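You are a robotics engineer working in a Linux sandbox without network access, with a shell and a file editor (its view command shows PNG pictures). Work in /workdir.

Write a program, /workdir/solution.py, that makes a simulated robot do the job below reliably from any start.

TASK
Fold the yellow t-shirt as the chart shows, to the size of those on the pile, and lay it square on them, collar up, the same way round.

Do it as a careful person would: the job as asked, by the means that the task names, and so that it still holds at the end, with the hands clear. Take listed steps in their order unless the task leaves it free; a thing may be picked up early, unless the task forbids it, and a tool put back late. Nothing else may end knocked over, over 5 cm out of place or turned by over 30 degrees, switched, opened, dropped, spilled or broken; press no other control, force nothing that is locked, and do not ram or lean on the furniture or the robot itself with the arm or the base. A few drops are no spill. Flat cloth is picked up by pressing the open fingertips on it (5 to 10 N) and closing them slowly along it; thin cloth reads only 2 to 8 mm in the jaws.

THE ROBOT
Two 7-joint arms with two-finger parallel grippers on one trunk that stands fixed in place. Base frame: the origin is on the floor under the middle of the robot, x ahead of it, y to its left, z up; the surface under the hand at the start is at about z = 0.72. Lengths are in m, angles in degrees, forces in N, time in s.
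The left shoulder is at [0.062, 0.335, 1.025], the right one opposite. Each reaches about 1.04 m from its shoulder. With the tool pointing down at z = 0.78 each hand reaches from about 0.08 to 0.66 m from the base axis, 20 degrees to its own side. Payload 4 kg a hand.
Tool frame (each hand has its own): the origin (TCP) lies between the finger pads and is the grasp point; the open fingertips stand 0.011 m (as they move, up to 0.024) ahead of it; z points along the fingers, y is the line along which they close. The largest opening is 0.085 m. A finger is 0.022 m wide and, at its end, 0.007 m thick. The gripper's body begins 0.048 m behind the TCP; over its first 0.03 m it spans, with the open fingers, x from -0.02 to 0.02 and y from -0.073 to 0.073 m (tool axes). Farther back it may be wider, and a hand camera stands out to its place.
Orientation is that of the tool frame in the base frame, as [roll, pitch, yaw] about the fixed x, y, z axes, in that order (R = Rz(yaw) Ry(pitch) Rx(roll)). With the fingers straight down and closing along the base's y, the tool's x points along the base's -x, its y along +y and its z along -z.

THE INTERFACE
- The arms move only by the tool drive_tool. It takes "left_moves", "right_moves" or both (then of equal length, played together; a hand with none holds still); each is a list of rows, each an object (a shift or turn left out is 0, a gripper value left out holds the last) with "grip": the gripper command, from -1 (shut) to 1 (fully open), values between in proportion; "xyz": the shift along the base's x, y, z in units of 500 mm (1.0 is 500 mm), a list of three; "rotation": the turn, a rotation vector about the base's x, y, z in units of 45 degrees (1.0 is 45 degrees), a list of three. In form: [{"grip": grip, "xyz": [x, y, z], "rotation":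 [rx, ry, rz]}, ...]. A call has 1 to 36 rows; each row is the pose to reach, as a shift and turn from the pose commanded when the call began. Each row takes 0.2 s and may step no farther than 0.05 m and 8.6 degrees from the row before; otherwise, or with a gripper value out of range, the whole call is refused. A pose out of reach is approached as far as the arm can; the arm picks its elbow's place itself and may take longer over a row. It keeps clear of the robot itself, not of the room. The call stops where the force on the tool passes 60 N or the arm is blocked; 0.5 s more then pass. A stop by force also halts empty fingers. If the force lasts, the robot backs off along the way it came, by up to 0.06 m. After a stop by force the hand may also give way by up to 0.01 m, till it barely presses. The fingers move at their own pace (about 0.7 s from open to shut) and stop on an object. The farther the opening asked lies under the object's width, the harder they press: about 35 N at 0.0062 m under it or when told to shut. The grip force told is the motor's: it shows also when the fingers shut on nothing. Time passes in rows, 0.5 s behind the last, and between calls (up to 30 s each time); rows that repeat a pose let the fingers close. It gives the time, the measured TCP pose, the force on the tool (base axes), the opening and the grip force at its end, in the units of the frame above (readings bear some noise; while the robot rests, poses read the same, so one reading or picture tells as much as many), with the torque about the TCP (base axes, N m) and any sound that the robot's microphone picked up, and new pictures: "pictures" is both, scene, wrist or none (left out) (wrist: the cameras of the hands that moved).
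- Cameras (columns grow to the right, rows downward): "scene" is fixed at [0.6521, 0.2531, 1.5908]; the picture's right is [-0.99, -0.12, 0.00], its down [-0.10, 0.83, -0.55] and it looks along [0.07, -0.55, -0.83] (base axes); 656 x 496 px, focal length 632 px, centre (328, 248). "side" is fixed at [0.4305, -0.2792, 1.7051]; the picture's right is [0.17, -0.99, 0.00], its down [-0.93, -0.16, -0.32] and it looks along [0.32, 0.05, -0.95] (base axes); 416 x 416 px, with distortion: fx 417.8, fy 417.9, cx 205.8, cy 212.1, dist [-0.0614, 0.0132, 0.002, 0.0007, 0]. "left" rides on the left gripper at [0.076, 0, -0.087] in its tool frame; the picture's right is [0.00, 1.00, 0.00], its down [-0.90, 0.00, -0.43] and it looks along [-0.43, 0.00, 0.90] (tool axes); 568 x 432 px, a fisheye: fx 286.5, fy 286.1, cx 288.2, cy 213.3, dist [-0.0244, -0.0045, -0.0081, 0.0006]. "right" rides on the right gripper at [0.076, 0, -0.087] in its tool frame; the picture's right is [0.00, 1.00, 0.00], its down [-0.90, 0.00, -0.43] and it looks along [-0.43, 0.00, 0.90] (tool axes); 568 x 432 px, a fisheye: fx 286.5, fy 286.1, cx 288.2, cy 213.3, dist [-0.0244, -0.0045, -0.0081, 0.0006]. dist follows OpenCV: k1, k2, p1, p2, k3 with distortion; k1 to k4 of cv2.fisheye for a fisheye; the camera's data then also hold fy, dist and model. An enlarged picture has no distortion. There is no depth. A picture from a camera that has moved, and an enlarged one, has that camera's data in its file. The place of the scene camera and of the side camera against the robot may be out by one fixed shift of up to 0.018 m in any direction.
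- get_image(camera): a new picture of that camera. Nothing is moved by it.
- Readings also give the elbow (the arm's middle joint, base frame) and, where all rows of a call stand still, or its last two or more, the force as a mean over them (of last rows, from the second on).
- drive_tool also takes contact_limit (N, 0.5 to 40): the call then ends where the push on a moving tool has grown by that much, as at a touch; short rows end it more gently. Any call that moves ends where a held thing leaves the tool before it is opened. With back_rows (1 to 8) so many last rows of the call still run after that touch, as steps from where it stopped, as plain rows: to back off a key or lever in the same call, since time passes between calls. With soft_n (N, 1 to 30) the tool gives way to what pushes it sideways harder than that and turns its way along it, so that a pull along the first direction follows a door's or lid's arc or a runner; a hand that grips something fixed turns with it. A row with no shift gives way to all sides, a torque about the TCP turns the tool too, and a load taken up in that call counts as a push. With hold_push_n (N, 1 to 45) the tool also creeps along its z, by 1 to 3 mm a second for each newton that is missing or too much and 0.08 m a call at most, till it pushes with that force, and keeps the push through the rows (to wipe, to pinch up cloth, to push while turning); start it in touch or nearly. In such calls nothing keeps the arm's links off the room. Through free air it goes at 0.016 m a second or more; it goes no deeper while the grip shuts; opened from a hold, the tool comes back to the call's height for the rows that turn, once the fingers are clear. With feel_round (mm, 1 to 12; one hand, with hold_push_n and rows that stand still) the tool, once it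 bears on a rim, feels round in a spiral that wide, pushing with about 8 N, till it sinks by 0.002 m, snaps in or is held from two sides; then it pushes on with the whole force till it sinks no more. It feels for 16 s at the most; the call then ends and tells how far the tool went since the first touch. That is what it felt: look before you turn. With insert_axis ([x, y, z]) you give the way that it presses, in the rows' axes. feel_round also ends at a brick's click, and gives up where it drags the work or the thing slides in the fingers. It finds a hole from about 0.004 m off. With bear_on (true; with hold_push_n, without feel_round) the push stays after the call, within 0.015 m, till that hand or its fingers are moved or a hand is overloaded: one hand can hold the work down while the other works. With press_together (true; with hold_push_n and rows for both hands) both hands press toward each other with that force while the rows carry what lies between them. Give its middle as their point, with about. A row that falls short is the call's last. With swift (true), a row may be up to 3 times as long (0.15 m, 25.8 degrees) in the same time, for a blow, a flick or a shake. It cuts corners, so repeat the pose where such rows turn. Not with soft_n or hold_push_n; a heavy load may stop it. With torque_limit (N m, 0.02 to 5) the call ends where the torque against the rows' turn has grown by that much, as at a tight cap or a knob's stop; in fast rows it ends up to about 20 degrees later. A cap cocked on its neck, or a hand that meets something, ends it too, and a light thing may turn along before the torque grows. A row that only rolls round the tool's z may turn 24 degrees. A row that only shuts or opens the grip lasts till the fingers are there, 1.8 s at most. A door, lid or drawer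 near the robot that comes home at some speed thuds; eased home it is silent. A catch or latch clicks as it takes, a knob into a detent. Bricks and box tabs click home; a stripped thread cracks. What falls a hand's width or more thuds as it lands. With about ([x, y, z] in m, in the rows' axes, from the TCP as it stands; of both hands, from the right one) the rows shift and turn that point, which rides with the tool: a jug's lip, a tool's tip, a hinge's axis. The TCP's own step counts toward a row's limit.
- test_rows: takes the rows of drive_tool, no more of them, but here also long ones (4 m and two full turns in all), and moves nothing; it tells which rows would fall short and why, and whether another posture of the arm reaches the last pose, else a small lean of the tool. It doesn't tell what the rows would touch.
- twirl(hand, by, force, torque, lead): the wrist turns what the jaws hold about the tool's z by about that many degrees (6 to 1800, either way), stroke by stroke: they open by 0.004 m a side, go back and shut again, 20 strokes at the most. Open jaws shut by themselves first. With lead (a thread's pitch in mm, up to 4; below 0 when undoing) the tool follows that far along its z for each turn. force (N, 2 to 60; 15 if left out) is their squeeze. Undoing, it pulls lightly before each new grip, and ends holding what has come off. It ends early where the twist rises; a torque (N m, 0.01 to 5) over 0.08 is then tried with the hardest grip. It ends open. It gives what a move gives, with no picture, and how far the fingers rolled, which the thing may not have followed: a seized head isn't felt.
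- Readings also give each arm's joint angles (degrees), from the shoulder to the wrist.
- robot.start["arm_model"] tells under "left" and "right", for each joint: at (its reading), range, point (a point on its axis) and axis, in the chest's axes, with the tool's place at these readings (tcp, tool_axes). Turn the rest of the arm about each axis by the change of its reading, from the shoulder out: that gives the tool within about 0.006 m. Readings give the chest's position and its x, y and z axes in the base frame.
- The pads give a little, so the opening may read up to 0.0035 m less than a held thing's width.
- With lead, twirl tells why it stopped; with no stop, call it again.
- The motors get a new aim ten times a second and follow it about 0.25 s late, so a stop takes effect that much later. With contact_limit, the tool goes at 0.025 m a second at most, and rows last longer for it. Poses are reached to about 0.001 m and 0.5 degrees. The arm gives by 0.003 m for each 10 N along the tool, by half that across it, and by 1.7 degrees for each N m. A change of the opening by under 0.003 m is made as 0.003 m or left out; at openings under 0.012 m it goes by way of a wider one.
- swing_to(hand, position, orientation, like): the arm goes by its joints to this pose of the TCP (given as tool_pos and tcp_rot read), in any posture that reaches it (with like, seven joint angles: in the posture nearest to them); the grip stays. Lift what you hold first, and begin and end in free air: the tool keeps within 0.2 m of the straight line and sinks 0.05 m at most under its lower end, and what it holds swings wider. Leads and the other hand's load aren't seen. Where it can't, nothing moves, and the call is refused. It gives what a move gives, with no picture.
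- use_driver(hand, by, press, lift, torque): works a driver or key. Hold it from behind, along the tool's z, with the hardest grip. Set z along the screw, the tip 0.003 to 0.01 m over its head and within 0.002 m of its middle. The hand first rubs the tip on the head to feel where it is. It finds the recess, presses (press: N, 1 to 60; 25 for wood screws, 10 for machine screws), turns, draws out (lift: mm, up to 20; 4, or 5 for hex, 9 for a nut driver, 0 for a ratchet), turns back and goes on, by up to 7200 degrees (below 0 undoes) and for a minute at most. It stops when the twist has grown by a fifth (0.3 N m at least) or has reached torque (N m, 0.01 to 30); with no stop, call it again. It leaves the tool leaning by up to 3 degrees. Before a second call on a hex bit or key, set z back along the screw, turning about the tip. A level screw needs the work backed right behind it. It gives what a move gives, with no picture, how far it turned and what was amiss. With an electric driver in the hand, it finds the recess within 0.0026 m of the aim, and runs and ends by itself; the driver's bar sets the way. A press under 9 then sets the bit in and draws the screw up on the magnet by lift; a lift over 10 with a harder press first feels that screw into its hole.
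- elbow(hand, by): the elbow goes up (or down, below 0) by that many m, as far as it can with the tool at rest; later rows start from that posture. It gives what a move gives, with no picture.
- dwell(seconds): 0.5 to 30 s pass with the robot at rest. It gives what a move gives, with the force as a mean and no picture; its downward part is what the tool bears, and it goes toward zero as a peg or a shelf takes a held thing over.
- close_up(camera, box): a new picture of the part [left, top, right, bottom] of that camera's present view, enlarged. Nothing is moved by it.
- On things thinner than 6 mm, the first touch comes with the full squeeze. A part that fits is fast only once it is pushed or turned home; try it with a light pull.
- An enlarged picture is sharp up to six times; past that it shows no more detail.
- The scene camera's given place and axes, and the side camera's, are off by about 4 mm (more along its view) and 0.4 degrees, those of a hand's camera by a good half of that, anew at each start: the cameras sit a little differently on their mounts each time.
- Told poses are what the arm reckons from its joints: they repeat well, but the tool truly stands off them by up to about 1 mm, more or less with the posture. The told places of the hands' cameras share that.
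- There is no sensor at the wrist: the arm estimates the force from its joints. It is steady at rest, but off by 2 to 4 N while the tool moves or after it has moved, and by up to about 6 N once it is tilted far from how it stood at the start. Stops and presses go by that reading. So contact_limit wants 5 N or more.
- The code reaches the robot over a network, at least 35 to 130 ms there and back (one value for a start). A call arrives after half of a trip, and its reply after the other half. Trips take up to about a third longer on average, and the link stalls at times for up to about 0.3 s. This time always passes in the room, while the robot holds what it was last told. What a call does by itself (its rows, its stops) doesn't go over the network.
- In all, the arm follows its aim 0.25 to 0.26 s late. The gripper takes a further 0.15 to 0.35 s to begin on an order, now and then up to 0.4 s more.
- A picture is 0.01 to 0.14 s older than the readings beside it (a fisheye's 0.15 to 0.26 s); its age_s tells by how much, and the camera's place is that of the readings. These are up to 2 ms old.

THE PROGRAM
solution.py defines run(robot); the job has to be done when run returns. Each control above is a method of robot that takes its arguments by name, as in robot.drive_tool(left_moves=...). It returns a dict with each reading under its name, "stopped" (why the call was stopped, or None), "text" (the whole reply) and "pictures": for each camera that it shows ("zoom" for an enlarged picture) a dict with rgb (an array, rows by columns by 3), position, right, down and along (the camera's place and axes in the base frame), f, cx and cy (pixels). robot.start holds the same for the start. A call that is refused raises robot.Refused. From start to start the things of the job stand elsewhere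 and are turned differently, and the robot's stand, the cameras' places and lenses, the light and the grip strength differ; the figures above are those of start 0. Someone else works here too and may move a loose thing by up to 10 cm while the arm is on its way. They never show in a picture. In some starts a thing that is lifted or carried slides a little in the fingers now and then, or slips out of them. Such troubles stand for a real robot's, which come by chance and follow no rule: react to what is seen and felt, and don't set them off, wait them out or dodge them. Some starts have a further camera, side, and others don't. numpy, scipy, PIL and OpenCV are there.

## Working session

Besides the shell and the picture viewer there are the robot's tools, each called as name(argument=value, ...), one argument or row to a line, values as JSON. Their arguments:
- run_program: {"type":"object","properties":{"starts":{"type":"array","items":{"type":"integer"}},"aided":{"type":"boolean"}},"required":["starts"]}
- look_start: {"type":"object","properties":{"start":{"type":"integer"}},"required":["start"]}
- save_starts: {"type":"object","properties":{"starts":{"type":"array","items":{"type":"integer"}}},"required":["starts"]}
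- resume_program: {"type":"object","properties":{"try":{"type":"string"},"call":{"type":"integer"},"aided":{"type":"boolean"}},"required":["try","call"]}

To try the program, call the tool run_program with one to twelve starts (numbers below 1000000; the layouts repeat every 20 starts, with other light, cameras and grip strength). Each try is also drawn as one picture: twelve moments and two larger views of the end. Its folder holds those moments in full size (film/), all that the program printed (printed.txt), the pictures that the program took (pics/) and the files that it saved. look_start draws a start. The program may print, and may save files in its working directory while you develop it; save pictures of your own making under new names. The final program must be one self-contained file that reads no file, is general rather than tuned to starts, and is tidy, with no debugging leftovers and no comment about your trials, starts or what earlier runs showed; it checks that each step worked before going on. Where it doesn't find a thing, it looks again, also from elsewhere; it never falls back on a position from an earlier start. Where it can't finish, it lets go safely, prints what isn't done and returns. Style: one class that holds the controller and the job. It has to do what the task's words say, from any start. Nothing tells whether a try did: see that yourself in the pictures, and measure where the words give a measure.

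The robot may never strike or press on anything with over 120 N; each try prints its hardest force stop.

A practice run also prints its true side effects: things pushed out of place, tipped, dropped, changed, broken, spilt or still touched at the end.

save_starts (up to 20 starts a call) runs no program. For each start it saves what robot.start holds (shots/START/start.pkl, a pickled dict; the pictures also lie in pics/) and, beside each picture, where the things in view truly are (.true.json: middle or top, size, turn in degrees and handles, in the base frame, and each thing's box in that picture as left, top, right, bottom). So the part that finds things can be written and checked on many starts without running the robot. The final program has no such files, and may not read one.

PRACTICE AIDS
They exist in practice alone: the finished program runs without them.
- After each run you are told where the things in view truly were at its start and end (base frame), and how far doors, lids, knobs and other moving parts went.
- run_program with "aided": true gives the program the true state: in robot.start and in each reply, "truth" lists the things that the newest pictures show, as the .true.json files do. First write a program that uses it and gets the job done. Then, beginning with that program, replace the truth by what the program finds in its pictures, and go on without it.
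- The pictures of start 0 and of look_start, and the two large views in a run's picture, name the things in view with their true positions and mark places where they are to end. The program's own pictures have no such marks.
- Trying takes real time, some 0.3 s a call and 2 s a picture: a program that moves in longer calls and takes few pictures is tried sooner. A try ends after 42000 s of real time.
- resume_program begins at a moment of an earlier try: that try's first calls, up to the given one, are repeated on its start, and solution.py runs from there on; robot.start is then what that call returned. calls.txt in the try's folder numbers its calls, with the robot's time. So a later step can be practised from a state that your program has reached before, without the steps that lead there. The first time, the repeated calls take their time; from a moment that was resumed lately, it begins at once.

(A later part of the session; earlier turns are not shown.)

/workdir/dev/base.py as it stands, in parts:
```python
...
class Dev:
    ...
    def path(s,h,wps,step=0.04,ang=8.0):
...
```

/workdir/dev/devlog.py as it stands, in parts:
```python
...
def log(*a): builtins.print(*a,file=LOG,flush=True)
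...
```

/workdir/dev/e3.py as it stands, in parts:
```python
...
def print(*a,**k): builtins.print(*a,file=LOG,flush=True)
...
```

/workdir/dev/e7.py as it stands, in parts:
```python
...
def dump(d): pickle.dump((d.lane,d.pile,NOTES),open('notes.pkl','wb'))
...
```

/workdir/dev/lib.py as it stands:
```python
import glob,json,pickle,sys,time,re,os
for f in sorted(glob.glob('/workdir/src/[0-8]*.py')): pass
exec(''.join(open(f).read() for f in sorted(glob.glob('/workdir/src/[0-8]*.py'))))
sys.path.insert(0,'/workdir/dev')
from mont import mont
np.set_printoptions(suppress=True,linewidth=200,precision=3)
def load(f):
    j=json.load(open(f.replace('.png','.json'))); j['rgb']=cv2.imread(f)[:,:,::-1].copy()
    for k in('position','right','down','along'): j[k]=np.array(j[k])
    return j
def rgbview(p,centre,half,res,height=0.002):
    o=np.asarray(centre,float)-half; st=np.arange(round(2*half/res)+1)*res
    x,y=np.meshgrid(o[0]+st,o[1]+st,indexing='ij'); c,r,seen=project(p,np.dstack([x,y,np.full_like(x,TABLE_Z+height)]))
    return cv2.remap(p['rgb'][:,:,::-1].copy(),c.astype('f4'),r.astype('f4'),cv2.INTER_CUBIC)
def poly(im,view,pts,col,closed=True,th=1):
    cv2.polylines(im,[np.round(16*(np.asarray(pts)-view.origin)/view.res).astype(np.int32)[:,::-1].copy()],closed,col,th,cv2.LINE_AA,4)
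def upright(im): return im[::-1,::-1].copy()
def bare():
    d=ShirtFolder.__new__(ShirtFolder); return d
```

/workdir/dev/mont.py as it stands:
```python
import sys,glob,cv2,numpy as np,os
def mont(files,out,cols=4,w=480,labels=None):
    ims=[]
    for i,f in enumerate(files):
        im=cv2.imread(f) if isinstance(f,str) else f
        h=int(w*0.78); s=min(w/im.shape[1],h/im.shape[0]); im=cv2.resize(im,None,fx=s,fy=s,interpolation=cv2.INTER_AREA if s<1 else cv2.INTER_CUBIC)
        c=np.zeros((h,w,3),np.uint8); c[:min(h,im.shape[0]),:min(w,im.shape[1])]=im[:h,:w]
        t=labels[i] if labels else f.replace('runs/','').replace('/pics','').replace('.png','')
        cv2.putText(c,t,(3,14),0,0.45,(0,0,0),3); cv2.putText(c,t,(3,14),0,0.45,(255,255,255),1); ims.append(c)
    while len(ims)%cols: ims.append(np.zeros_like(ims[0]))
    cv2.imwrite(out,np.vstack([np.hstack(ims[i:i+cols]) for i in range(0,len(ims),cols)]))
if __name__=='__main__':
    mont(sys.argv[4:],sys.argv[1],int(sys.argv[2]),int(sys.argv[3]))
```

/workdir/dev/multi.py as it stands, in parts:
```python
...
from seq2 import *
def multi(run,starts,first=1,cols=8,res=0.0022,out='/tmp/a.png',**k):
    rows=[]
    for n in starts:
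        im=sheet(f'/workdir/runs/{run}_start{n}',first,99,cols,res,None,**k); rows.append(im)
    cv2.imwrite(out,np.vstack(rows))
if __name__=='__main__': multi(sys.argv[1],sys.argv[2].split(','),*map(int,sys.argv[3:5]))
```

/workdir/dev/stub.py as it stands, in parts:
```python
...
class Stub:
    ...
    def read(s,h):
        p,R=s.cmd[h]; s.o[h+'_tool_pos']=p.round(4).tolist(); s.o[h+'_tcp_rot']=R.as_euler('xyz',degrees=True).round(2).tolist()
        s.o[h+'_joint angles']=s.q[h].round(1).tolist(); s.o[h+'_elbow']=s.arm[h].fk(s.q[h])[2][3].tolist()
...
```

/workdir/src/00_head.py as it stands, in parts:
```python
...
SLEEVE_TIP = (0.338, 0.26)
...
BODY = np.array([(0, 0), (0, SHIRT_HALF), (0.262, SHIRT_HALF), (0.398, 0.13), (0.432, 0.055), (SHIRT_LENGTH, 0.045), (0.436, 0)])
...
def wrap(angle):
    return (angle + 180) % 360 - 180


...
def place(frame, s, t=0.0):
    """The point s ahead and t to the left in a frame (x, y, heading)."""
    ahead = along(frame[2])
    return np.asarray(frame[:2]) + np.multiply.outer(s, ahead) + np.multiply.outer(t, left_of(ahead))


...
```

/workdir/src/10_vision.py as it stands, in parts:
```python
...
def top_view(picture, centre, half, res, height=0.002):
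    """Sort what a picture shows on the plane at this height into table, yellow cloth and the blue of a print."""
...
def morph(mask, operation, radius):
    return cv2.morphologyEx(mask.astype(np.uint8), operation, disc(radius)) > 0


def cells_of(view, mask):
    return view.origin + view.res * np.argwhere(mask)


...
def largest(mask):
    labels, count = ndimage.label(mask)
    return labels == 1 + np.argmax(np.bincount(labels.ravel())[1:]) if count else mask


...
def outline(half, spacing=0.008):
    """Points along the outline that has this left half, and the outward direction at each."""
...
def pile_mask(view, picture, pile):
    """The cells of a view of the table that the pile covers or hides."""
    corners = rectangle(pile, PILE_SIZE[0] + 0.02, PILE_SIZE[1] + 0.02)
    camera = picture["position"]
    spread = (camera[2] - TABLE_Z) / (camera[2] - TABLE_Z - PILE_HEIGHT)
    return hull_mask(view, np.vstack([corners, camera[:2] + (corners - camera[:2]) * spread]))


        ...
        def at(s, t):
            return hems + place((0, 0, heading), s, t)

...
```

```bash
cd /workdir; cat > dev/dataset.py <<'E'
import sys; sys.path.insert(0,'/workdir/dev')
from lib import *
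def items(D):
    txt=open(D+'/log.txt').read(); m=re.search(r'PILE \(([^)]*)\).*LANE \(([^)]*)\)',txt)
    if not m: return
    pile,L=[np.array(eval(g)) for g in m.groups()]
    T=re.findall(r"TRUTH (\S+) open (\S+) top \S+ own (\[.*\]) neck (\(.*\))",txt)
    F=sorted(glob.glob(D+'/pics/*.png')); Z=[F[i-1] for i,f in enumerate(F) if 'zoom' in f]
    if len(Z)>len(T): Z=Z[len(Z)-len(T):] if '010_' in D else Z[:len(T)]
    for f,t in zip(Z,T):
        own=np.array([eval(x) for x in eval(t[2])]+[eval(t[3])])
        yield dict(file=f,tag=t[0],lane=L,pile=pile,own=place(L,*own.T),open=float(t[1]))
def mask_of(it,res=0.002):
    p=load(it['file']); view=top_view(p,place(it['lane'],0.21),0.45,res,0.004)
    shirt=(view.cloth|view.ink)&~pile_mask(view,p,it['pile'])
    return p,view,ndimage.binary_fill_holes(largest(morph(shirt,cv2.MORPH_OPEN,2)))
if __name__=='__main__':
    out=[]
    for D in sorted(glob.glob('/workdir/runs/0[01][0-9]_start*')):
        if D[-12:].split('/')[-1][:3]<'010' or not os.path.exists(D+'/log.txt'): continue
        out+=list(items(D))
    pickle.dump(out,open('/tmp/items.pkl','wb')); import collections; print(len(out),collections.Counter((i['file'].split('/')[3][:3],i['tag']) for i in out))
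E
python3 dev/dataset.py
cat > /tmp/rec.py <<'E'
import sys; sys.path.insert(0,'/workdir/dev')
from dataset import *
SHAPE=np.vstack([BODY[:3],[(0.25,0.22),SLEEVE_TIP],BODY[3:]])
def match_shirt(view,mask):
    res=0.005; k=view.res/res
    small=cv2.resize(mask.astype(np.float32),None,fx=k,fy=k,interpolation=cv2.INTER_AREA); small=cv2.GaussianBlur(small,(0,0),0.8)
    points,normals=outline(SHAPE,0.005); mid=(0.22,0); points=points-mid; r=66
    ink=largest(view.ink&morph(mask,cv2.MORPH_ERODE,2)); spot=cells_of(view,ink).mean(0) if ink.sum()*view.res**2>2e-4 else None
    grid=view.origin+(np.stack(np.meshgrid(*(np.arange(n) for n in small.shape),indexing='ij'),-1)+0.5)*res-view.res/2
    best=[]
    for heading in range(-180,180,4):
        fr=(0,0,heading); kern=np.zeros((2*r+1,)*2,np.float32)
        cv2.fillPoly(kern,[np.round(place(fr,*points.T)/res+r).astype(np.int32)[:,::-1].copy()],5*res**2)
        for sg in(1,-1): np.add.at(kern,tuple(np.round(place(fr,*(points-sg*0.008*normals).T)/res+r).astype(int).T),sg*0.005)
        sc=cv2.filter2D(small,-1,kern,borderType=cv2.BORDER_CONSTANT)-5*res**2*small.sum()
        if spot is not None: sc-=5*np.maximum(np.linalg.norm(grid+place(fr,0.305-0.22,0.02)-spot,axis=2)-0.03,0)
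        i=np.unravel_index(sc.argmax(),sc.shape); best.append((sc[i],np.append(place((*grid[i],heading),-0.22),heading)))
    b=max(best,key=lambda b:b[0]); second=max(x[0] for x in best if abs(wrap(x[1][2]-b[1][2]))>25)
    return b[1],b[0],second,spot
if __name__=='__main__':
    I=[i for i in pickle.load(open('/tmp/items.pkl','rb')) if i['tag'] in('H','N','S','F','F45','F70','N2') or i['tag'][0] in 'FNS']
    ims=[]
    for it in I:
        p,view,m=mask_of(it)
        if m.sum()*view.res**2<0.02: continue
        t0=time.time(); fr,s,s2,spot=match_shirt(view,m)
        im=rgbview(p,place(it['lane'],0.21),0.45,0.002); im=np.clip(im*(150/np.percentile(im[100:350,100:350,0],80)),0,255).astype('u1')
        poly(im,view,place(fr,*outline(SHAPE)[0].T),(0,0,255),th=2)
        for k,q in enumerate(it['own']): cv2.circle(im,tuple(int(x) for x in ((q-view.origin)/view.res)[::-1]),6,[(255,0,0),(255,0,0),(0,160,0),(0,160,0),(0,0,0)][k],2)
        im=cv2.resize(upright(im)[70:-80,70:-70],(208,200),interpolation=cv2.INTER_AREA); cv2.putText(im,'%s %.2f %.2f a%.0f%s'%(it['tag'],s,s2,m.sum()*4e-3,' I' if spot is not None else ''),(2,12),0,0.45,(0,0,0),1); ims.append(im)
    print(len(ims),time.time()-t0)
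    while len(ims)%9: ims.append(ims[0]*0)
    cv2.imwrite('/tmp/a.png',np.vstack([np.hstack(ims[i:i+9]) for i in range(0,len(ims),9)]))
E
python3 /tmp/rec.py
```

```text
155 Counter({('010', 'F45'): 16, ('011', 'H'): 11, ('011', 'N'): 10, ('013', 'F'): 10, ('013', 'H'): 9, ('013', 'N'): 9, ('010', 'H'): 8, ('010', 'N45'): 8, ('011', 'heap'): 8, ('013', 'heap'): 8, ('013', 'side+1'): 8, ('013', 'side-1'): 7, ('013', 'hem'): 7, ('010', 'F30'): 6, ('013', 'yaw'): 6, ('013', 'end'): 5, ('010', 'D30'): 4, ('013', 'pull'): 4, ('011', 'F'): 2, ('010', 'N30'): 1, ('010', 'F50'): 1, ('011', 'S'): 1, ('011', 's-1'): 1, ('011', 'h-1'): 1, ('011', 's+1'): 1, ('011', 'h+1'): 1, ('011', 'hem'): 1, ('011', 'end'): 1})
86 0.2159423828125
```

View /tmp/a.png

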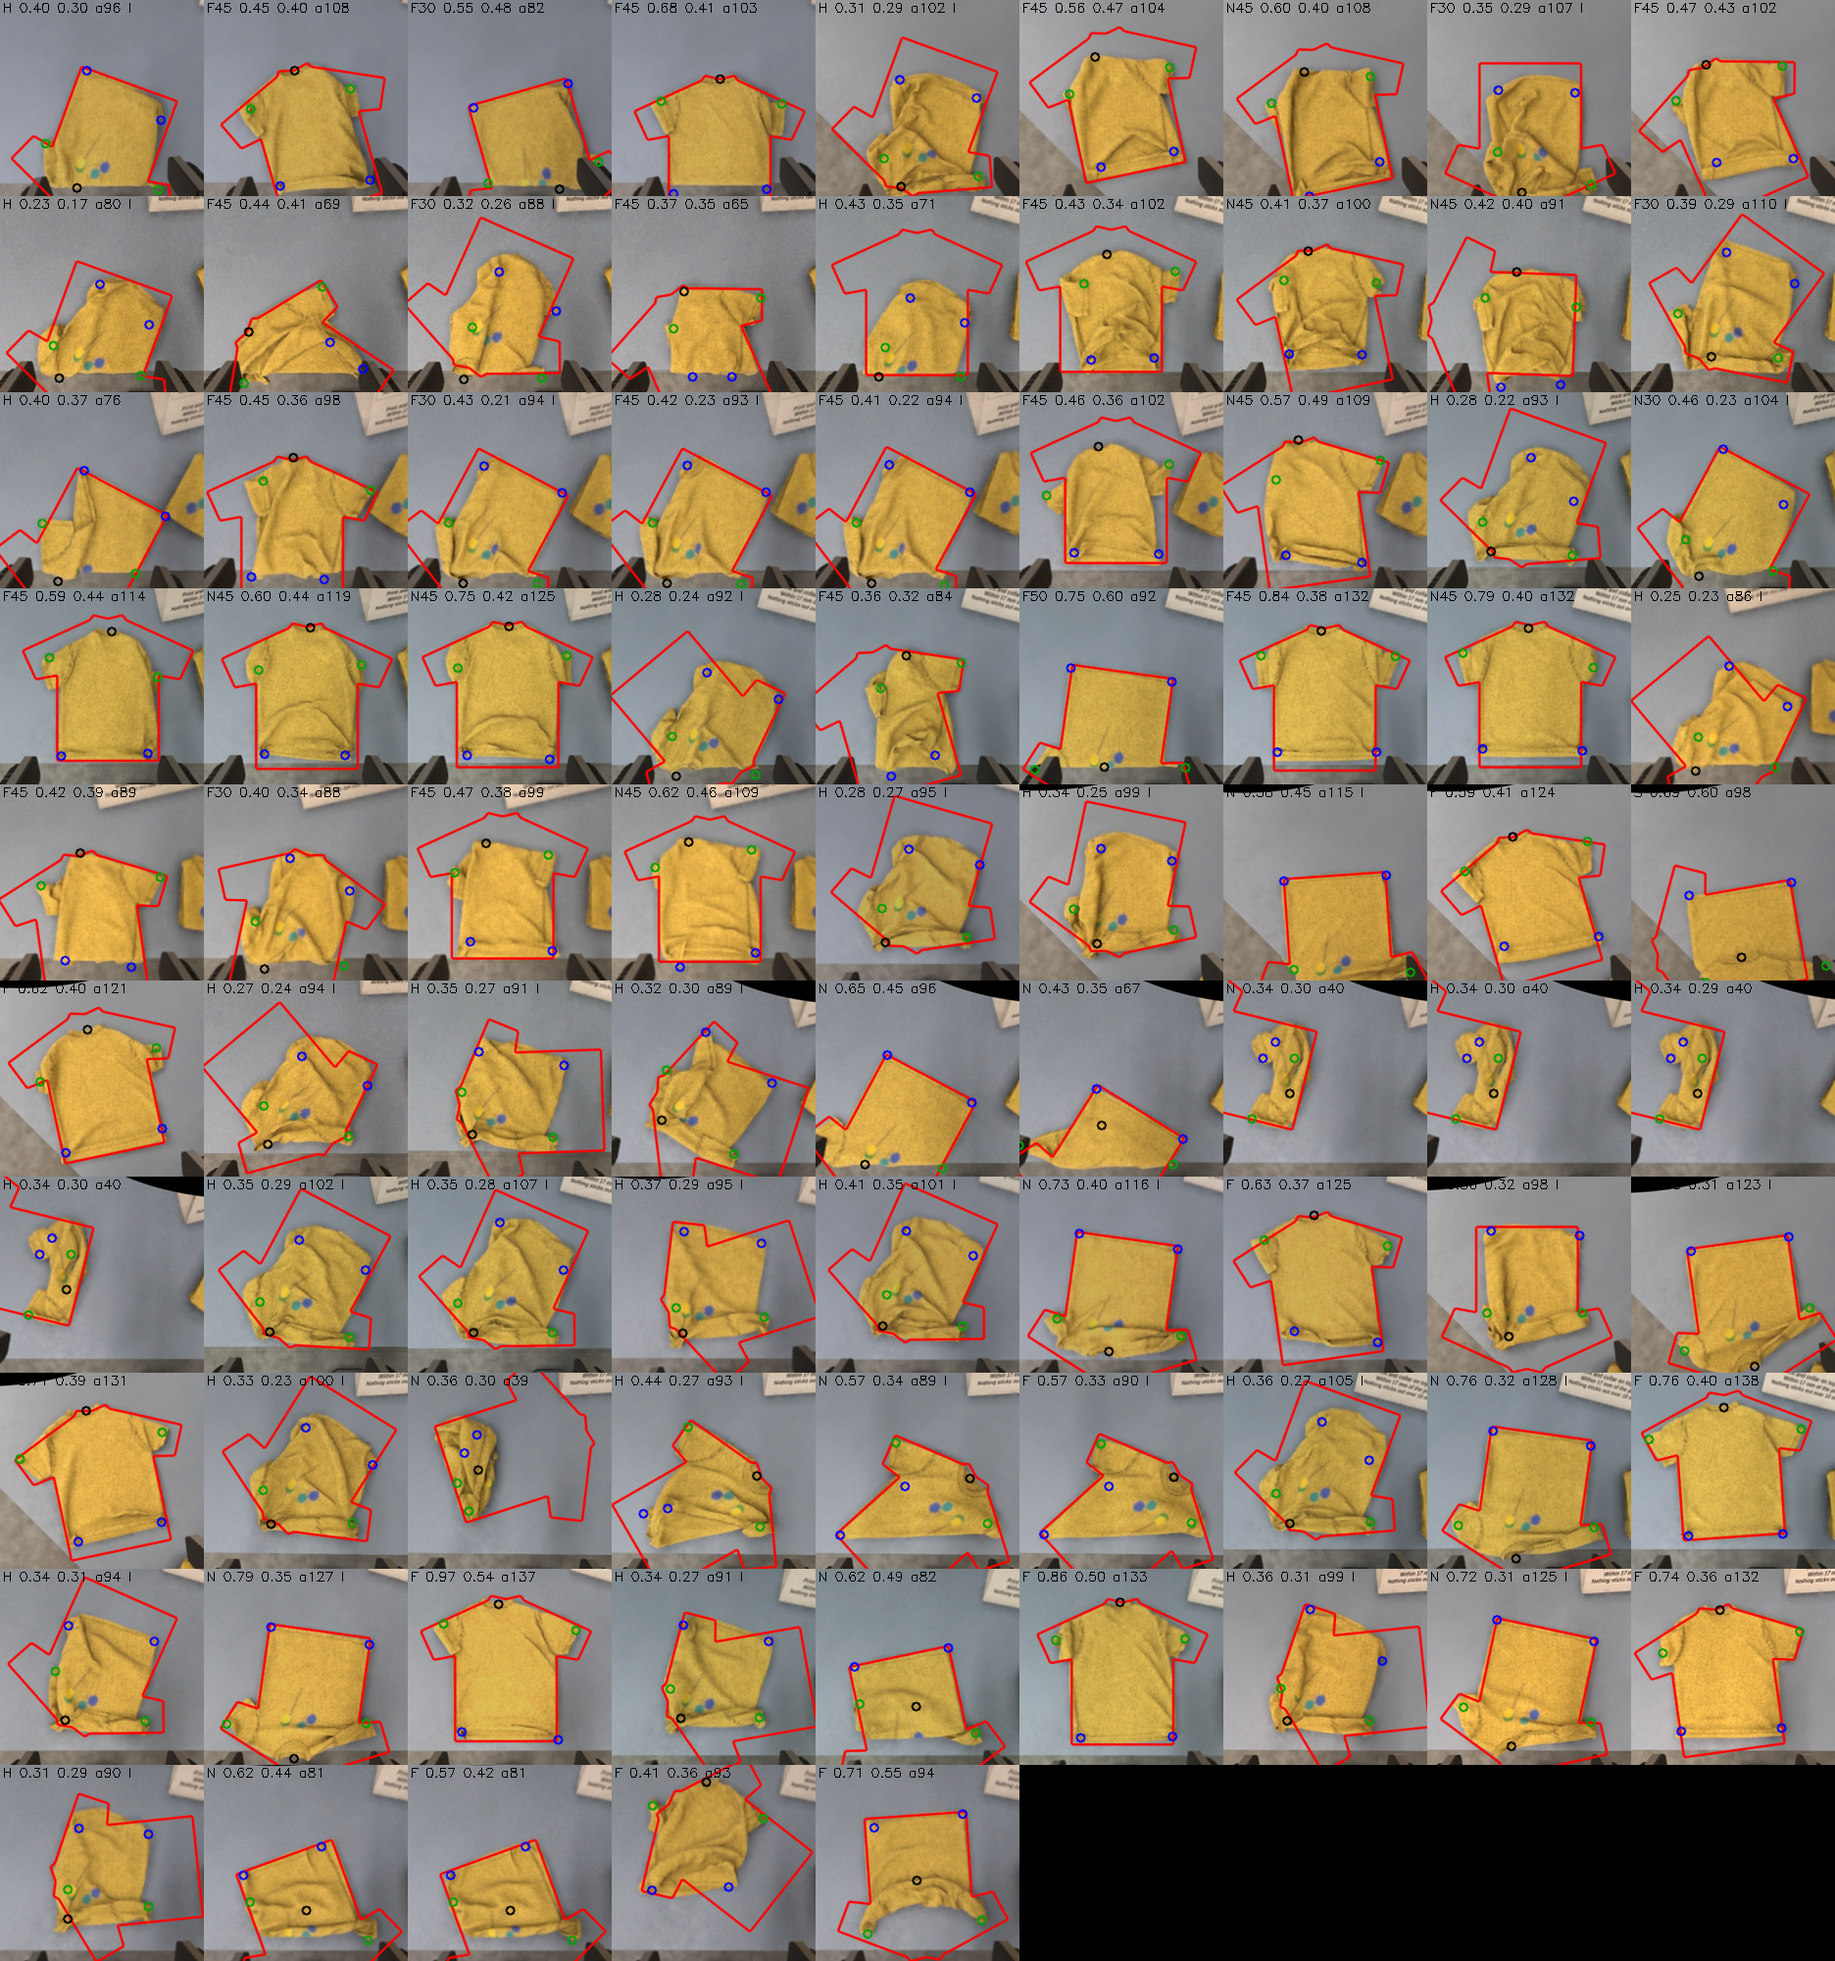

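```bash
cd /workdir; ls; ls src dev runs | head -150; wc -l src/*.py dev/*.py
```

```text
dev
old
pics
runs
shots
solution.py
src
start0
dev:
base.py
cam.py
dataset.py
devlog.py
dry.py
e1.py
e2.py
e3.py
e4.py
e5.py
e6.py
e7.py
e8.py
kin.py
lib.py
mk.sh
mont.py
multi.py
seq.py
seq2.py
short.py
stub.py
t_survey.py

runs:
002_start2
003_start7
004_start0
004_start16
004_start17
004_start18
004_start27
004_start3
004_start4
004_start47
004_start6
004_start67
004_start7
004_start9
005_start0
006_start0
007_start107
007_start127
007_start147
007_start27
007_start47
007_start67
007_start7
007_start87
008_start0
008_start1
008_start2
008_start3
008_start4
008_start5
008_start6
008_start7
008_start8
008_start9
009_start1
009_start11
009_start12
009_start13
009_start14
009_start15
009_start16
009_start18
009_start19
009_start2
009_start3
009_start9
010_start0
010_start1
010_start11
010_start12
010_start14
010_start18
010_start19
010_start2
011_start0
011_start1
011_start11
011_start12
011_start14
011_start18
011_start19
011_start7
012_start7
013_start0
013_start1
013_start10
013_start19
013_start20
013_start27
013_start30
013_start7

src:
00_head.py
10_vision.py
20_motion.py
30_survey.py
40_spread.py
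50_fold.py
  179 src/00_head.py
  221 src/10_vision.py
  111 src/20_motion.py
   55 src/30_survey.py
  145 src/40_spread.py
  122 src/50_fold.py
  104 dev/base.py
   18 dev/cam.py
   22 dev/dataset.py
   24 dev/devlog.py
   32 dev/dry.py
   20 dev/e1.py
   40 dev/e2.py
  133 dev/e3.py
   23 dev/e4.py
   43 dev/e5.py
   85 dev/e6.py
   86 dev/e7.py
   19 dev/e8.py
   26 dev/kin.py
   19 dev/lib.py
   13 dev/mont.py
    8 dev/multi.py
   22 dev/seq.py
   19 dev/seq2.py
    9 dev/short.py
   48 dev/stub.py
   11 dev/t_survey.py
 1657 total
```

```bash
cd /workdir; cat src/00_head.py src/10_vision.py
```

```text
"""Spread a crumpled t-shirt, fold it as the chart shows and lay it on the pile."""
import math
from collections import namedtuple

import cv2
import numpy as np
from scipy import ndimage, optimize
from scipy.spatial.transform import Rotation

TABLE_Z = 0.72
HANDS = ("left", "right")
SIDE = {"left": 1, "right": -1}
OTHER = {"left": "right", "right": "left"}
SHOULDER = {"left": np.array([0.06, 0.33, 1.025]), "right": np.array([0.06, -0.33, 1.025])}
UPPER_ARM, FOREARM, WRIST_TO_TIP = 0.4208, 0.3143, 0.3333
CAMERA_ON_TOOL = np.array([0.076, 0.0, -0.087])
CAMERA_TILT = 25.4
WIDE = 0.085
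UP = np.array([0.0, 0.0, 1.0])

PILE_SIZE = (0.229, 0.189)
PILE_HEIGHT = 0.041
# The left half of a folded shirt's outline, as (toward the collar, to the left) from its middle.
FOLDED = np.array([(-0.112, 0), (-0.108, 0.083), (0.092, 0.093), (0.101, 0.065), (0.114, 0.048), (0.102, 0)])
SHIRT_LENGTH = 0.447
SHIRT_HALF = 0.155
SLEEVE_TIP = (0.338, 0.26)
HANG_HEIGHT = 0.48
CREASE = (0.082, 0.09)
# The left half of the flat shirt's body, as (from the hem, from the middle): hem, armpit, shoulder, collar.
BODY = np.array([(0, 0), (0, SHIRT_HALF), (0.262, SHIRT_HALF), (0.398, 0.13), (0.432, 0.055), (SHIRT_LENGTH, 0.045), (0.436, 0)])

# A hand's pose: the point between its fingertips; the heading of its camera when it stands upright; its slant
# (where the fingers point, as a level vector in degrees); its opening; the longest step of a row on the way there.
Pose = namedtuple("Pose", "tip facing slant width step", defaults=(0.045,))
SLANTS = np.array([(x, y) for x in range(-99, 100, 3) for y in range(-99, 100, 3) if x * x + y * y <= 100 ** 2], float)

# The table seen from straight above, as masks on a grid whose cell [i, j] lies at origin + res * (i, j).
View = namedtuple("View", "origin res seen table cloth ink light")


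class Setback(Exception):
    """A step did not work; the shirt has to be looked at afresh."""


def unit(v):
    v = np.asarray(v, float)
    return v / np.linalg.norm(v)


def along(angle):
    return np.array([math.cos(math.radians(angle)), math.sin(math.radians(angle))])


def angle_of(v):
    return math.degrees(math.atan2(v[1], v[0]))


def wrap(angle):
    return (angle + 180) % 360 - 180


def left_of(v):
    return np.array([-v[1], v[0]])


def place(frame, s, t=0.0):
    """The point s ahead and t to the left in a frame (x, y, heading)."""
    ahead = along(frame[2])
    return np.asarray(frame[:2]) + np.multiply.outer(s, ahead) + np.multiply.outer(t, left_of(ahead))


def local(frame, points):
    """Points as (ahead, left) in a frame."""
    ahead = along(frame[2])
    return (np.asarray(points) - frame[:2]) @ np.column_stack([ahead, left_of(ahead)])


def above(xy, height):
    return np.array([xy[0], xy[1], TABLE_Z + height])


def rotation_of(pose):
    slant = Rotation.from_rotvec([pose.slant[1], -pose.slant[0], 0], degrees=True)
    return slant * Rotation.from_euler("ZX", [pose.facing, 180], degrees=True)


def finger_lead(width):
    """How far the fingertips stand ahead of the TCP at this opening."""
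    return float(np.interp(width, [0, 0.02, 0.04, 0.06, WIDE], [0.0239, 0.0237, 0.0225, 0.0188, 0.011]))


def tcp_of(pose):
    return pose.tip - rotation_of(pose).apply(UP) * finger_lead(pose.width)


def shifted(pose, by, **changes):
    return pose._replace(tip=pose.tip + by, **changes)


def blend(a, b, f):
    return Pose(*(start + (end - start) * f for start, end in zip(a, b)))


def height_of(pose):
    """How high the fingers' lowest corner is."""
    return pose.tip[2] - TABLE_Z - np.abs(rotation_of(pose).as_matrix()[2, :2]) @ [0.011, pose.width / 2 + 0.007]


def resting(pose, xy, height, **changes):
    """The pose with the middle of the fingers over xy and their lowest corner this high."""
    pose = pose._replace(tip=above(xy, 0), **changes)
    return shifted(pose, UP * (height - height_of(pose)))


def bearing(hand, point):
    return angle_of(np.asarray(point)[:2] - SHOULDER[hand][:2])


def distance(hand, points):
    return np.linalg.norm(np.asarray(points)[..., :2] - SHOULDER[hand][:2], axis=-1)


def arm_axis(hand, tip, slants):
    """For each slant, points along the arm with its elbow up, the wrist's distance from the shoulder, and the points' radii."""
    tilt = np.radians(np.linalg.norm(slants, axis=-1, keepdims=True))
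    fingers = np.hstack([np.radians(slants) * np.sinc(tilt / math.pi), -np.cos(tilt)])
    wrist = tip - fingers * WRIST_TO_TIP
    span = np.linalg.norm(wrist - SHOULDER[hand], axis=1, keepdims=True)
    ahead = (wrist - SHOULDER[hand]) / span
    upward = UP - ahead * ahead[:, 2:]
    cosine = np.clip((UPPER_ARM ** 2 + span ** 2 - FOREARM ** 2) / (2 * UPPER_ARM * span), -1, 1)
    elbow = SHOULDER[hand] + UPPER_ARM * (cosine * ahead + np.sqrt(1 - cosine ** 2) * upward / np.linalg.norm(upward, axis=1, keepdims=True))
    points = [SHOULDER[hand] + (elbow - SHOULDER[hand]) * f for f in (0, 0.6, 0.8)]
    points += [elbow + (wrist - elbow) * f for f in (0, 0.25, 0.5, 0.75)]
    points += [tip - fingers * back for back in (WRIST_TO_TIP, 0.26, 0.19, 0.12, 0.06)]
    return np.stack(points, 1), span[:, 0], np.array([0.06] * 10 + [0.072, 0.04])


def strain(hand, tip, slants, other=None):
    """For each slant, how much the arm minds it at this point, beside the other hand's pose; infinite where it can't."""
    points, span, radii = arm_axis(hand, tip, slants)
    cost = np.where((span > 0.3) & (span < 0.726), 600 * np.maximum(span - 0.69, 0) + 300 * np.maximum(0.38 - span, 0), np.inf)
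    if other:
        apart = np.linalg.norm(points[:, :, None] - arm_axis(OTHER[hand], other.tip, other.slant[None])[0][0], axis=-1)
        gap = (apart - radii - radii[:, None]).min((1, 2))
        cost += np.where(gap > 0, 800 * np.maximum(0.035 - gap, 0), np.inf)
    return cost


def reach(hand, xy, height, facing, slant, most=66, step=0.045, other=None):
    """A shut hand's pose over xy within the arm's reach, with a slant as near to this one as can be."""
    slants = SLANTS[np.linalg.norm(SLANTS, axis=1) <= most]
    cost = strain(hand, above(xy, height + 0.008), slants, other) + np.linalg.norm(slants - slant, axis=1)
    if np.isinf(cost.min()):
        raise Setback(f"the {hand} hand does not reach {np.round(xy, 2)}")
    return resting(Pose(None, facing, slants[np.argmin(cost)], 0.0, step), xy, height)


def far_first(spots):
    """The hands, beginning with the one that has to stretch more."""
    return sorted(spots, key=lambda hand: -distance(hand, spots[hand]))


def reach_together(wishes, most=66, step=0.045):
    """Poses for the hands' wishes (xy, height, facing, slant); the nearer hand makes way for the farther one."""
    poses = {}
    for hand in far_first({hand: wish[0] for hand, wish in wishes.items()}):
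        poses[hand] = reach(hand, *wishes[hand], most, step, poses.get(OTHER[hand]))
    return poses


def gripper_points(pose):
    """Points on the outside of a gripper with its camera."""
    back = np.arange(0, 0.15, 0.012)
    half = np.interp(back, [0, 0.04, 0.065, 0.10, 0.15], [pose.width / 2 + 0.007, pose.width / 2 + 0.025, 0.072, 0.072, 0.045])
    thick = np.interp(back, [0.05, 0.07, 0.10, 0.12], [0.012, 0.022, 0.022, 0.045])
    points = [np.column_stack([x * thick, y * half, -back]) for x in (-1, 1) for y in (-1, -0.5, 0, 0.5, 1)]
    return pose.tip + rotation_of(pose).apply(np.vstack([*points, [(0.10, y, -0.10) for y in (-0.03, 0, 0.03)]]))


# ---- pictures ----

def project(picture, points):
    """Where points fall in a hand's picture (column, row), and whether they show there clear of the fingers."""
    offset = points - picture["position"]
    x, y, z = (offset @ picture[axis] for axis in ("right", "down", "along"))
    if picture.get("model") == "fisheye":
        radius = np.hypot(x, y) + 1e-9
        theta = np.arctan2(radius, z)
        scale = theta * np.polyval([*picture["dist"][::-1], 1], theta ** 2) / radius
        shown = theta < 0.95
    else:
        scale = 1 / np.maximum(z, 0.01)
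        shown = z > 0.01
    column = picture["f"] * x * scale + picture["cx"]
    row = picture.get("fy", picture["f"]) * y * scale + picture["cy"]
    rows, columns = picture["rgb"].shape[:2]
    shown &= (column > 1) & (column < columns - 2) & (row > 1) & (row < rows - 2)
    shown &= (y < 0.125 * z) | ((np.abs(x) < 0.30 * z) & (y < 0.38 * z))
    return column, row, shown


def top_view(picture, centre, half, res, height=0.002):
    """Sort what a picture shows on the plane at this height into table, yellow cloth and the blue of a print."""
    origin = np.asarray(centre, float) - half
    steps = np.arange(round(2 * half / res) + 1) * res
    x, y = np.meshgrid(origin[0] + steps, origin[1] + steps, indexing="ij")
    column, row, seen = project(picture, np.dstack([x, y, np.full_like(x, TABLE_Z + height)]))
    rgb = cv2.GaussianBlur(picture["rgb"].astype(np.float32), (0, 0), 0.9)
    rgb = cv2.remap(rgb, column.astype(np.float32), row.astype(np.float32), cv2.INTER_LINEAR)
    if not seen.any():
        return View(origin, res, seen, seen, seen, seen, rgb[..., 0])
    blueness = np.log((rgb[..., 2] + 4) / (rgb[..., 0] + 4))
    light = rgb[..., 0] / np.percentile(rgb[..., 0][seen], 70)
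    bluest = np.sort(blueness[seen & (light > 0.45)])
    level = bluest[max(len(bluest) // 2, len(bluest) - round(0.08 / res ** 2))]
    return View(origin, res, seen, seen & (np.abs(blueness - level) < 0.10) & (light > 0.3),
                seen & (blueness < level - 0.58), seen & (blueness > level + 0.22), light)


def disc(radius):
    size = 2 * max(1, round(radius)) + 1
    return cv2.getStructuringElement(cv2.MORPH_ELLIPSE, (size, size))


def morph(mask, operation, radius):
    return cv2.morphologyEx(mask.astype(np.uint8), operation, disc(radius)) > 0


def cells_of(view, mask):
    return view.origin + view.res * np.argwhere(mask)


def sample(view, image, points):
    index = np.moveaxis((np.asarray(points) - view.origin) / view.res, -1, 0)
    return ndimage.map_coordinates(image.astype(np.float32), index.reshape(2, -1), order=1).reshape(index.shape[1:])


def hull_mask(view, points):
    corners = cv2.convexHull(np.round(16 * (points - view.origin) / view.res).astype(np.int32)[:, ::-1].copy())
    return cv2.fillConvexPoly(np.zeros(view.seen.shape, np.uint8), corners, 1, shift=4) > 0


def largest(mask):
    labels, count = ndimage.label(mask)
    return labels == 1 + np.argmax(np.bincount(labels.ravel())[1:]) if count else mask


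def rectangle(frame, length, width):
    return place(frame, np.array([1, 1, -1, -1]) * length / 2, np.array([1, -1, -1, 1]) * width / 2)


def best_frame(cost, guess):
    simplex = guess + np.vstack([np.zeros(3), np.diag([0.01, 0.01, 5])])
    return optimize.minimize(cost, guess, method="Nelder-Mead", options={"initial_simplex": simplex, "xatol": 1e-3, "fatol": 1e-4}).x


def outline(half, spacing=0.008):
    """Points along the outline that has this left half, and the outward direction at each."""
    corners = np.vstack([half, half[-2::-1] * (1, -1)])
    points, normals = [], []
    for a, b in zip(corners, corners[1:]):
        count = math.ceil(np.linalg.norm(b - a) / spacing)
        points += [a + (b - a) * (k + 0.5) / count for k in range(count)]
        normals += [left_of(unit(b - a))] * count
    return np.array(points), np.array(normals)


def find_pile(picture, centre, half, res):
    """The frame (middle, heading of the collar) of the printed thing that has a folded shirt's outline, and its fit."""
    view = top_view(picture, centre, half, res, PILE_HEIGHT - 0.011)
    solid = ndimage.binary_fill_holes(view.cloth | view.ink)
    blurred = cv2.GaussianBlur(solid.astype(np.float32), (0, 0), 0.005 / res)
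    points, normals = outline(FOLDED)
    camera = picture["position"]

    def fit(frame):
        edge, outward = place(frame, *points.T), place((0, 0, frame[2]), *normals.T)
        foot = (camera[:2] - edge) * 0.02 / (camera[2] - TABLE_Z)
        edge += foot * ((foot * outward).sum(1) > 0)[:, None]
        return np.mean(sample(view, blurred, edge - 0.007 * outward) - sample(view, blurred, edge + 0.007 * outward))

    best = (None, 0.0)
    prints, count = ndimage.label(morph(view.ink & morph(solid, cv2.MORPH_ERODE, 0.02 / res), cv2.MORPH_DILATE, 0.012 / res))
    for label in range(1, count + 1):
        spot = cells_of(view, prints == label).mean(0)
        guess = max((np.append(place((*spot, heading), s, t), heading) for heading in range(-180, 180, 10)
                     for s in (0.045, 0.06) for t in (-0.02, -0.005)), key=fit)
        frame = best_frame(lambda frame: -fit(frame), guess)
        if fit(frame) > best[1]:
            best = (frame, fit(frame))
    return best


def pile_mask(view, picture, pile):
    """The cells of a view of the table that the pile covers or hides."""
    corners = rectangle(pile, PILE_SIZE[0] + 0.02, PILE_SIZE[1] + 0.02)
    camera = picture["position"]
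    spread = (camera[2] - TABLE_Z) / (camera[2] - TABLE_Z - PILE_HEIGHT)
    return hull_mask(view, np.vstack([corners, camera[:2] + (corners - camera[:2]) * spread]))


def front_edge(view, top, beside):
    """The table's edge toward the robot, as a frame on it that heads into the table."""
    points = cells_of(view, top & morph(beside, cv2.MORPH_DILATE, 1.5))
    points = points[np.linalg.norm(points, axis=1) < 0.9]
    best = np.zeros(len(points), bool)
    for heading in np.arange(-80, 80, 0.5):
        depth = points @ along(heading)
        counts, bins = np.histogram(depth, np.arange(0.0, 0.8, 0.008))
        near = np.abs(depth - bins[np.argmax(counts)] - 0.004) < 0.008
        if near.sum() > best.sum():
            best = near
    if best.sum() * view.res < 0.3:
        return None
    middle = points[best].mean(0)
    normal = np.linalg.svd(points[best] - middle, full_matrices=False)[2][1]
    return np.append(middle, angle_of(normal * np.sign(normal @ middle)))


def plan_lane(view, blocked, edge, pile, shirt):
    """Where to spread the shirt: the frame of its hem at which both hands have the most reach and room to spare."""
    room = ndimage.distance_transform_edt(~blocked) * view.res - ndimage.distance_transform_edt(blocked) * view.res
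    hems = np.stack(np.meshgrid(np.arange(0.3, 0.8, 0.005), np.arange(-0.7, 0.7, 0.005)), -1).reshape(-1, 2)
    hems = hems[np.abs(local(edge, hems)[:, 0] - 0.07) < 0.12]
    beside = (*pile[:2], edge[2])
    hems = hems[local(beside, hems)[:, 1] * local(beside, shirt)[1] > 0]
    s, t = (grid.ravel() for grid in np.meshgrid(np.linspace(0, SHIRT_LENGTH, 12), np.linspace(-1, 1, 7)))
    t = t * np.interp(s, [0.0, 0.18, 0.34, SHIRT_LENGTH], [SHIRT_HALF + 0.02, 0.2, 0.24, 0.1])
    best = (-np.inf,)
    for heading in range(-44, 41, 4):
        def at(s, t):
            return hems + place((0, 0, heading), s, t)

        lay = [1.045 - distance(hand, at(SHIRT_LENGTH, SIDE[hand] * 0.135)) for hand in HANDS]
        pick = [0.98 - distance(hand, at(0.34, SIDE[hand] * 0.135)) for hand in HANDS]
        fold = [0.98 - np.min([np.maximum(distance(hand, at(0.02, side * 0.14)), distance(OTHER[hand], at(0.335, side * 0.235)))
                               for hand in HANDS], 0) for side in (1, -1)]
        inside = [local(edge, at(0, side * SHIRT_HALF))[:, 0] + 0.005 for side in (1, -1)]
        clear = sample(view, room, hems[:, None] + place((0, 0, heading), s, t)).T + 0.01
        margins = np.array([np.min(margin, 0) for margin in (lay, pick, fold, inside, clear)])
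        askew = np.radians(np.abs(np.degrees(np.arctan2(*at(0.2, 0).T[::-1])) - heading))
        score = np.minimum(margins.min(0), 0.025) + 0.2 * np.minimum(margins, [[0.06], [0.1], [0.1], [0.04], [0.06]]).sum(0)
        score -= 0.03 * askew ** 2
        i = np.argmax(score)
        if score[i] > best[0]:
            best = (score[i], np.append(hems[i], heading), margins[:, i])
    return best[1:]


def widest_pair(points):
    """The two points of an outline that lie farthest apart."""
    hull = cv2.convexHull(points.astype(np.float32))[:, 0].astype(float)
    i, j = np.unravel_index(np.argmax(np.linalg.norm(hull[:, None] - hull, axis=2)), (len(hull),) * 2)
    return hull[i], hull[j]


def corner_toward(points, heading):
    """The cloth's outermost point in this direction, and the heading in which it sticks out."""
    tip = points[np.argmax(points @ along(heading))]
    return tip, angle_of(tip - points[np.linalg.norm(points - tip, axis=1) < 0.04].mean(0))


def outermost(points, s, side):
    """How far to this side points (s, t) reach at this station."""
    near = np.abs(points[:, 0] - s) < 0.006
    return (side * points[near, 1]).max() if near.any() else 0.0


def fit_shirt(view, mask, heading, sides=(1, -1)):
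    """The frame (middle of the hem, heading of the collar) of a shirt whose named sides lie spread, and its outline's errors."""
    outside = (ndimage.distance_transform_edt(~mask) - ndimage.distance_transform_edt(mask)) * view.res
    across = np.linspace(-0.12 if -1 in sides else -0.06, 0.12 if 1 in sides else 0.06, 17)
    s = np.concatenate([*(np.linspace(0.05, 0.22, 9) for _ in sides), np.interp(np.abs(across), BODY[:2:-1, 1], BODY[:2:-1, 0])])
    t = np.concatenate([*(np.full(9, side * SHIRT_HALF) for side in sides), across])

    def offsets(frame):
        return sample(view, outside, place(frame, s, t))

    def cost(frame):
        return np.log1p((offsets(frame) / 0.006) ** 2).mean()

    points = cells_of(view, mask)
    guesses = []
    for turned in heading + np.arange(-40, 41, 5):
        frame = (*points.mean(0), turned)
        guesses.append(np.append(place(frame, local(frame, points)[:, 0].max() - SHIRT_LENGTH, -0.04 * sum(sides)), turned))
    frame = best_frame(cost, min(guesses, key=cost))
    return frame, offsets(frame)


def fit_box(points, heading):
    """The frame, length and width of the rectangle that best fits a folded thing lying about this way."""
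    def extent(turned):
        return np.percentile(local((0, 0, turned), points), [2, 98], axis=0)

    heading = min(heading + np.arange(-40, 40.5, 0.5), key=lambda turned: np.prod(np.diff(extent(turned), axis=0)))
    low, high = extent(heading)
    return np.append(place((0, 0, heading), *(low + high) / 2), heading), *(high - low) / 0.96
```

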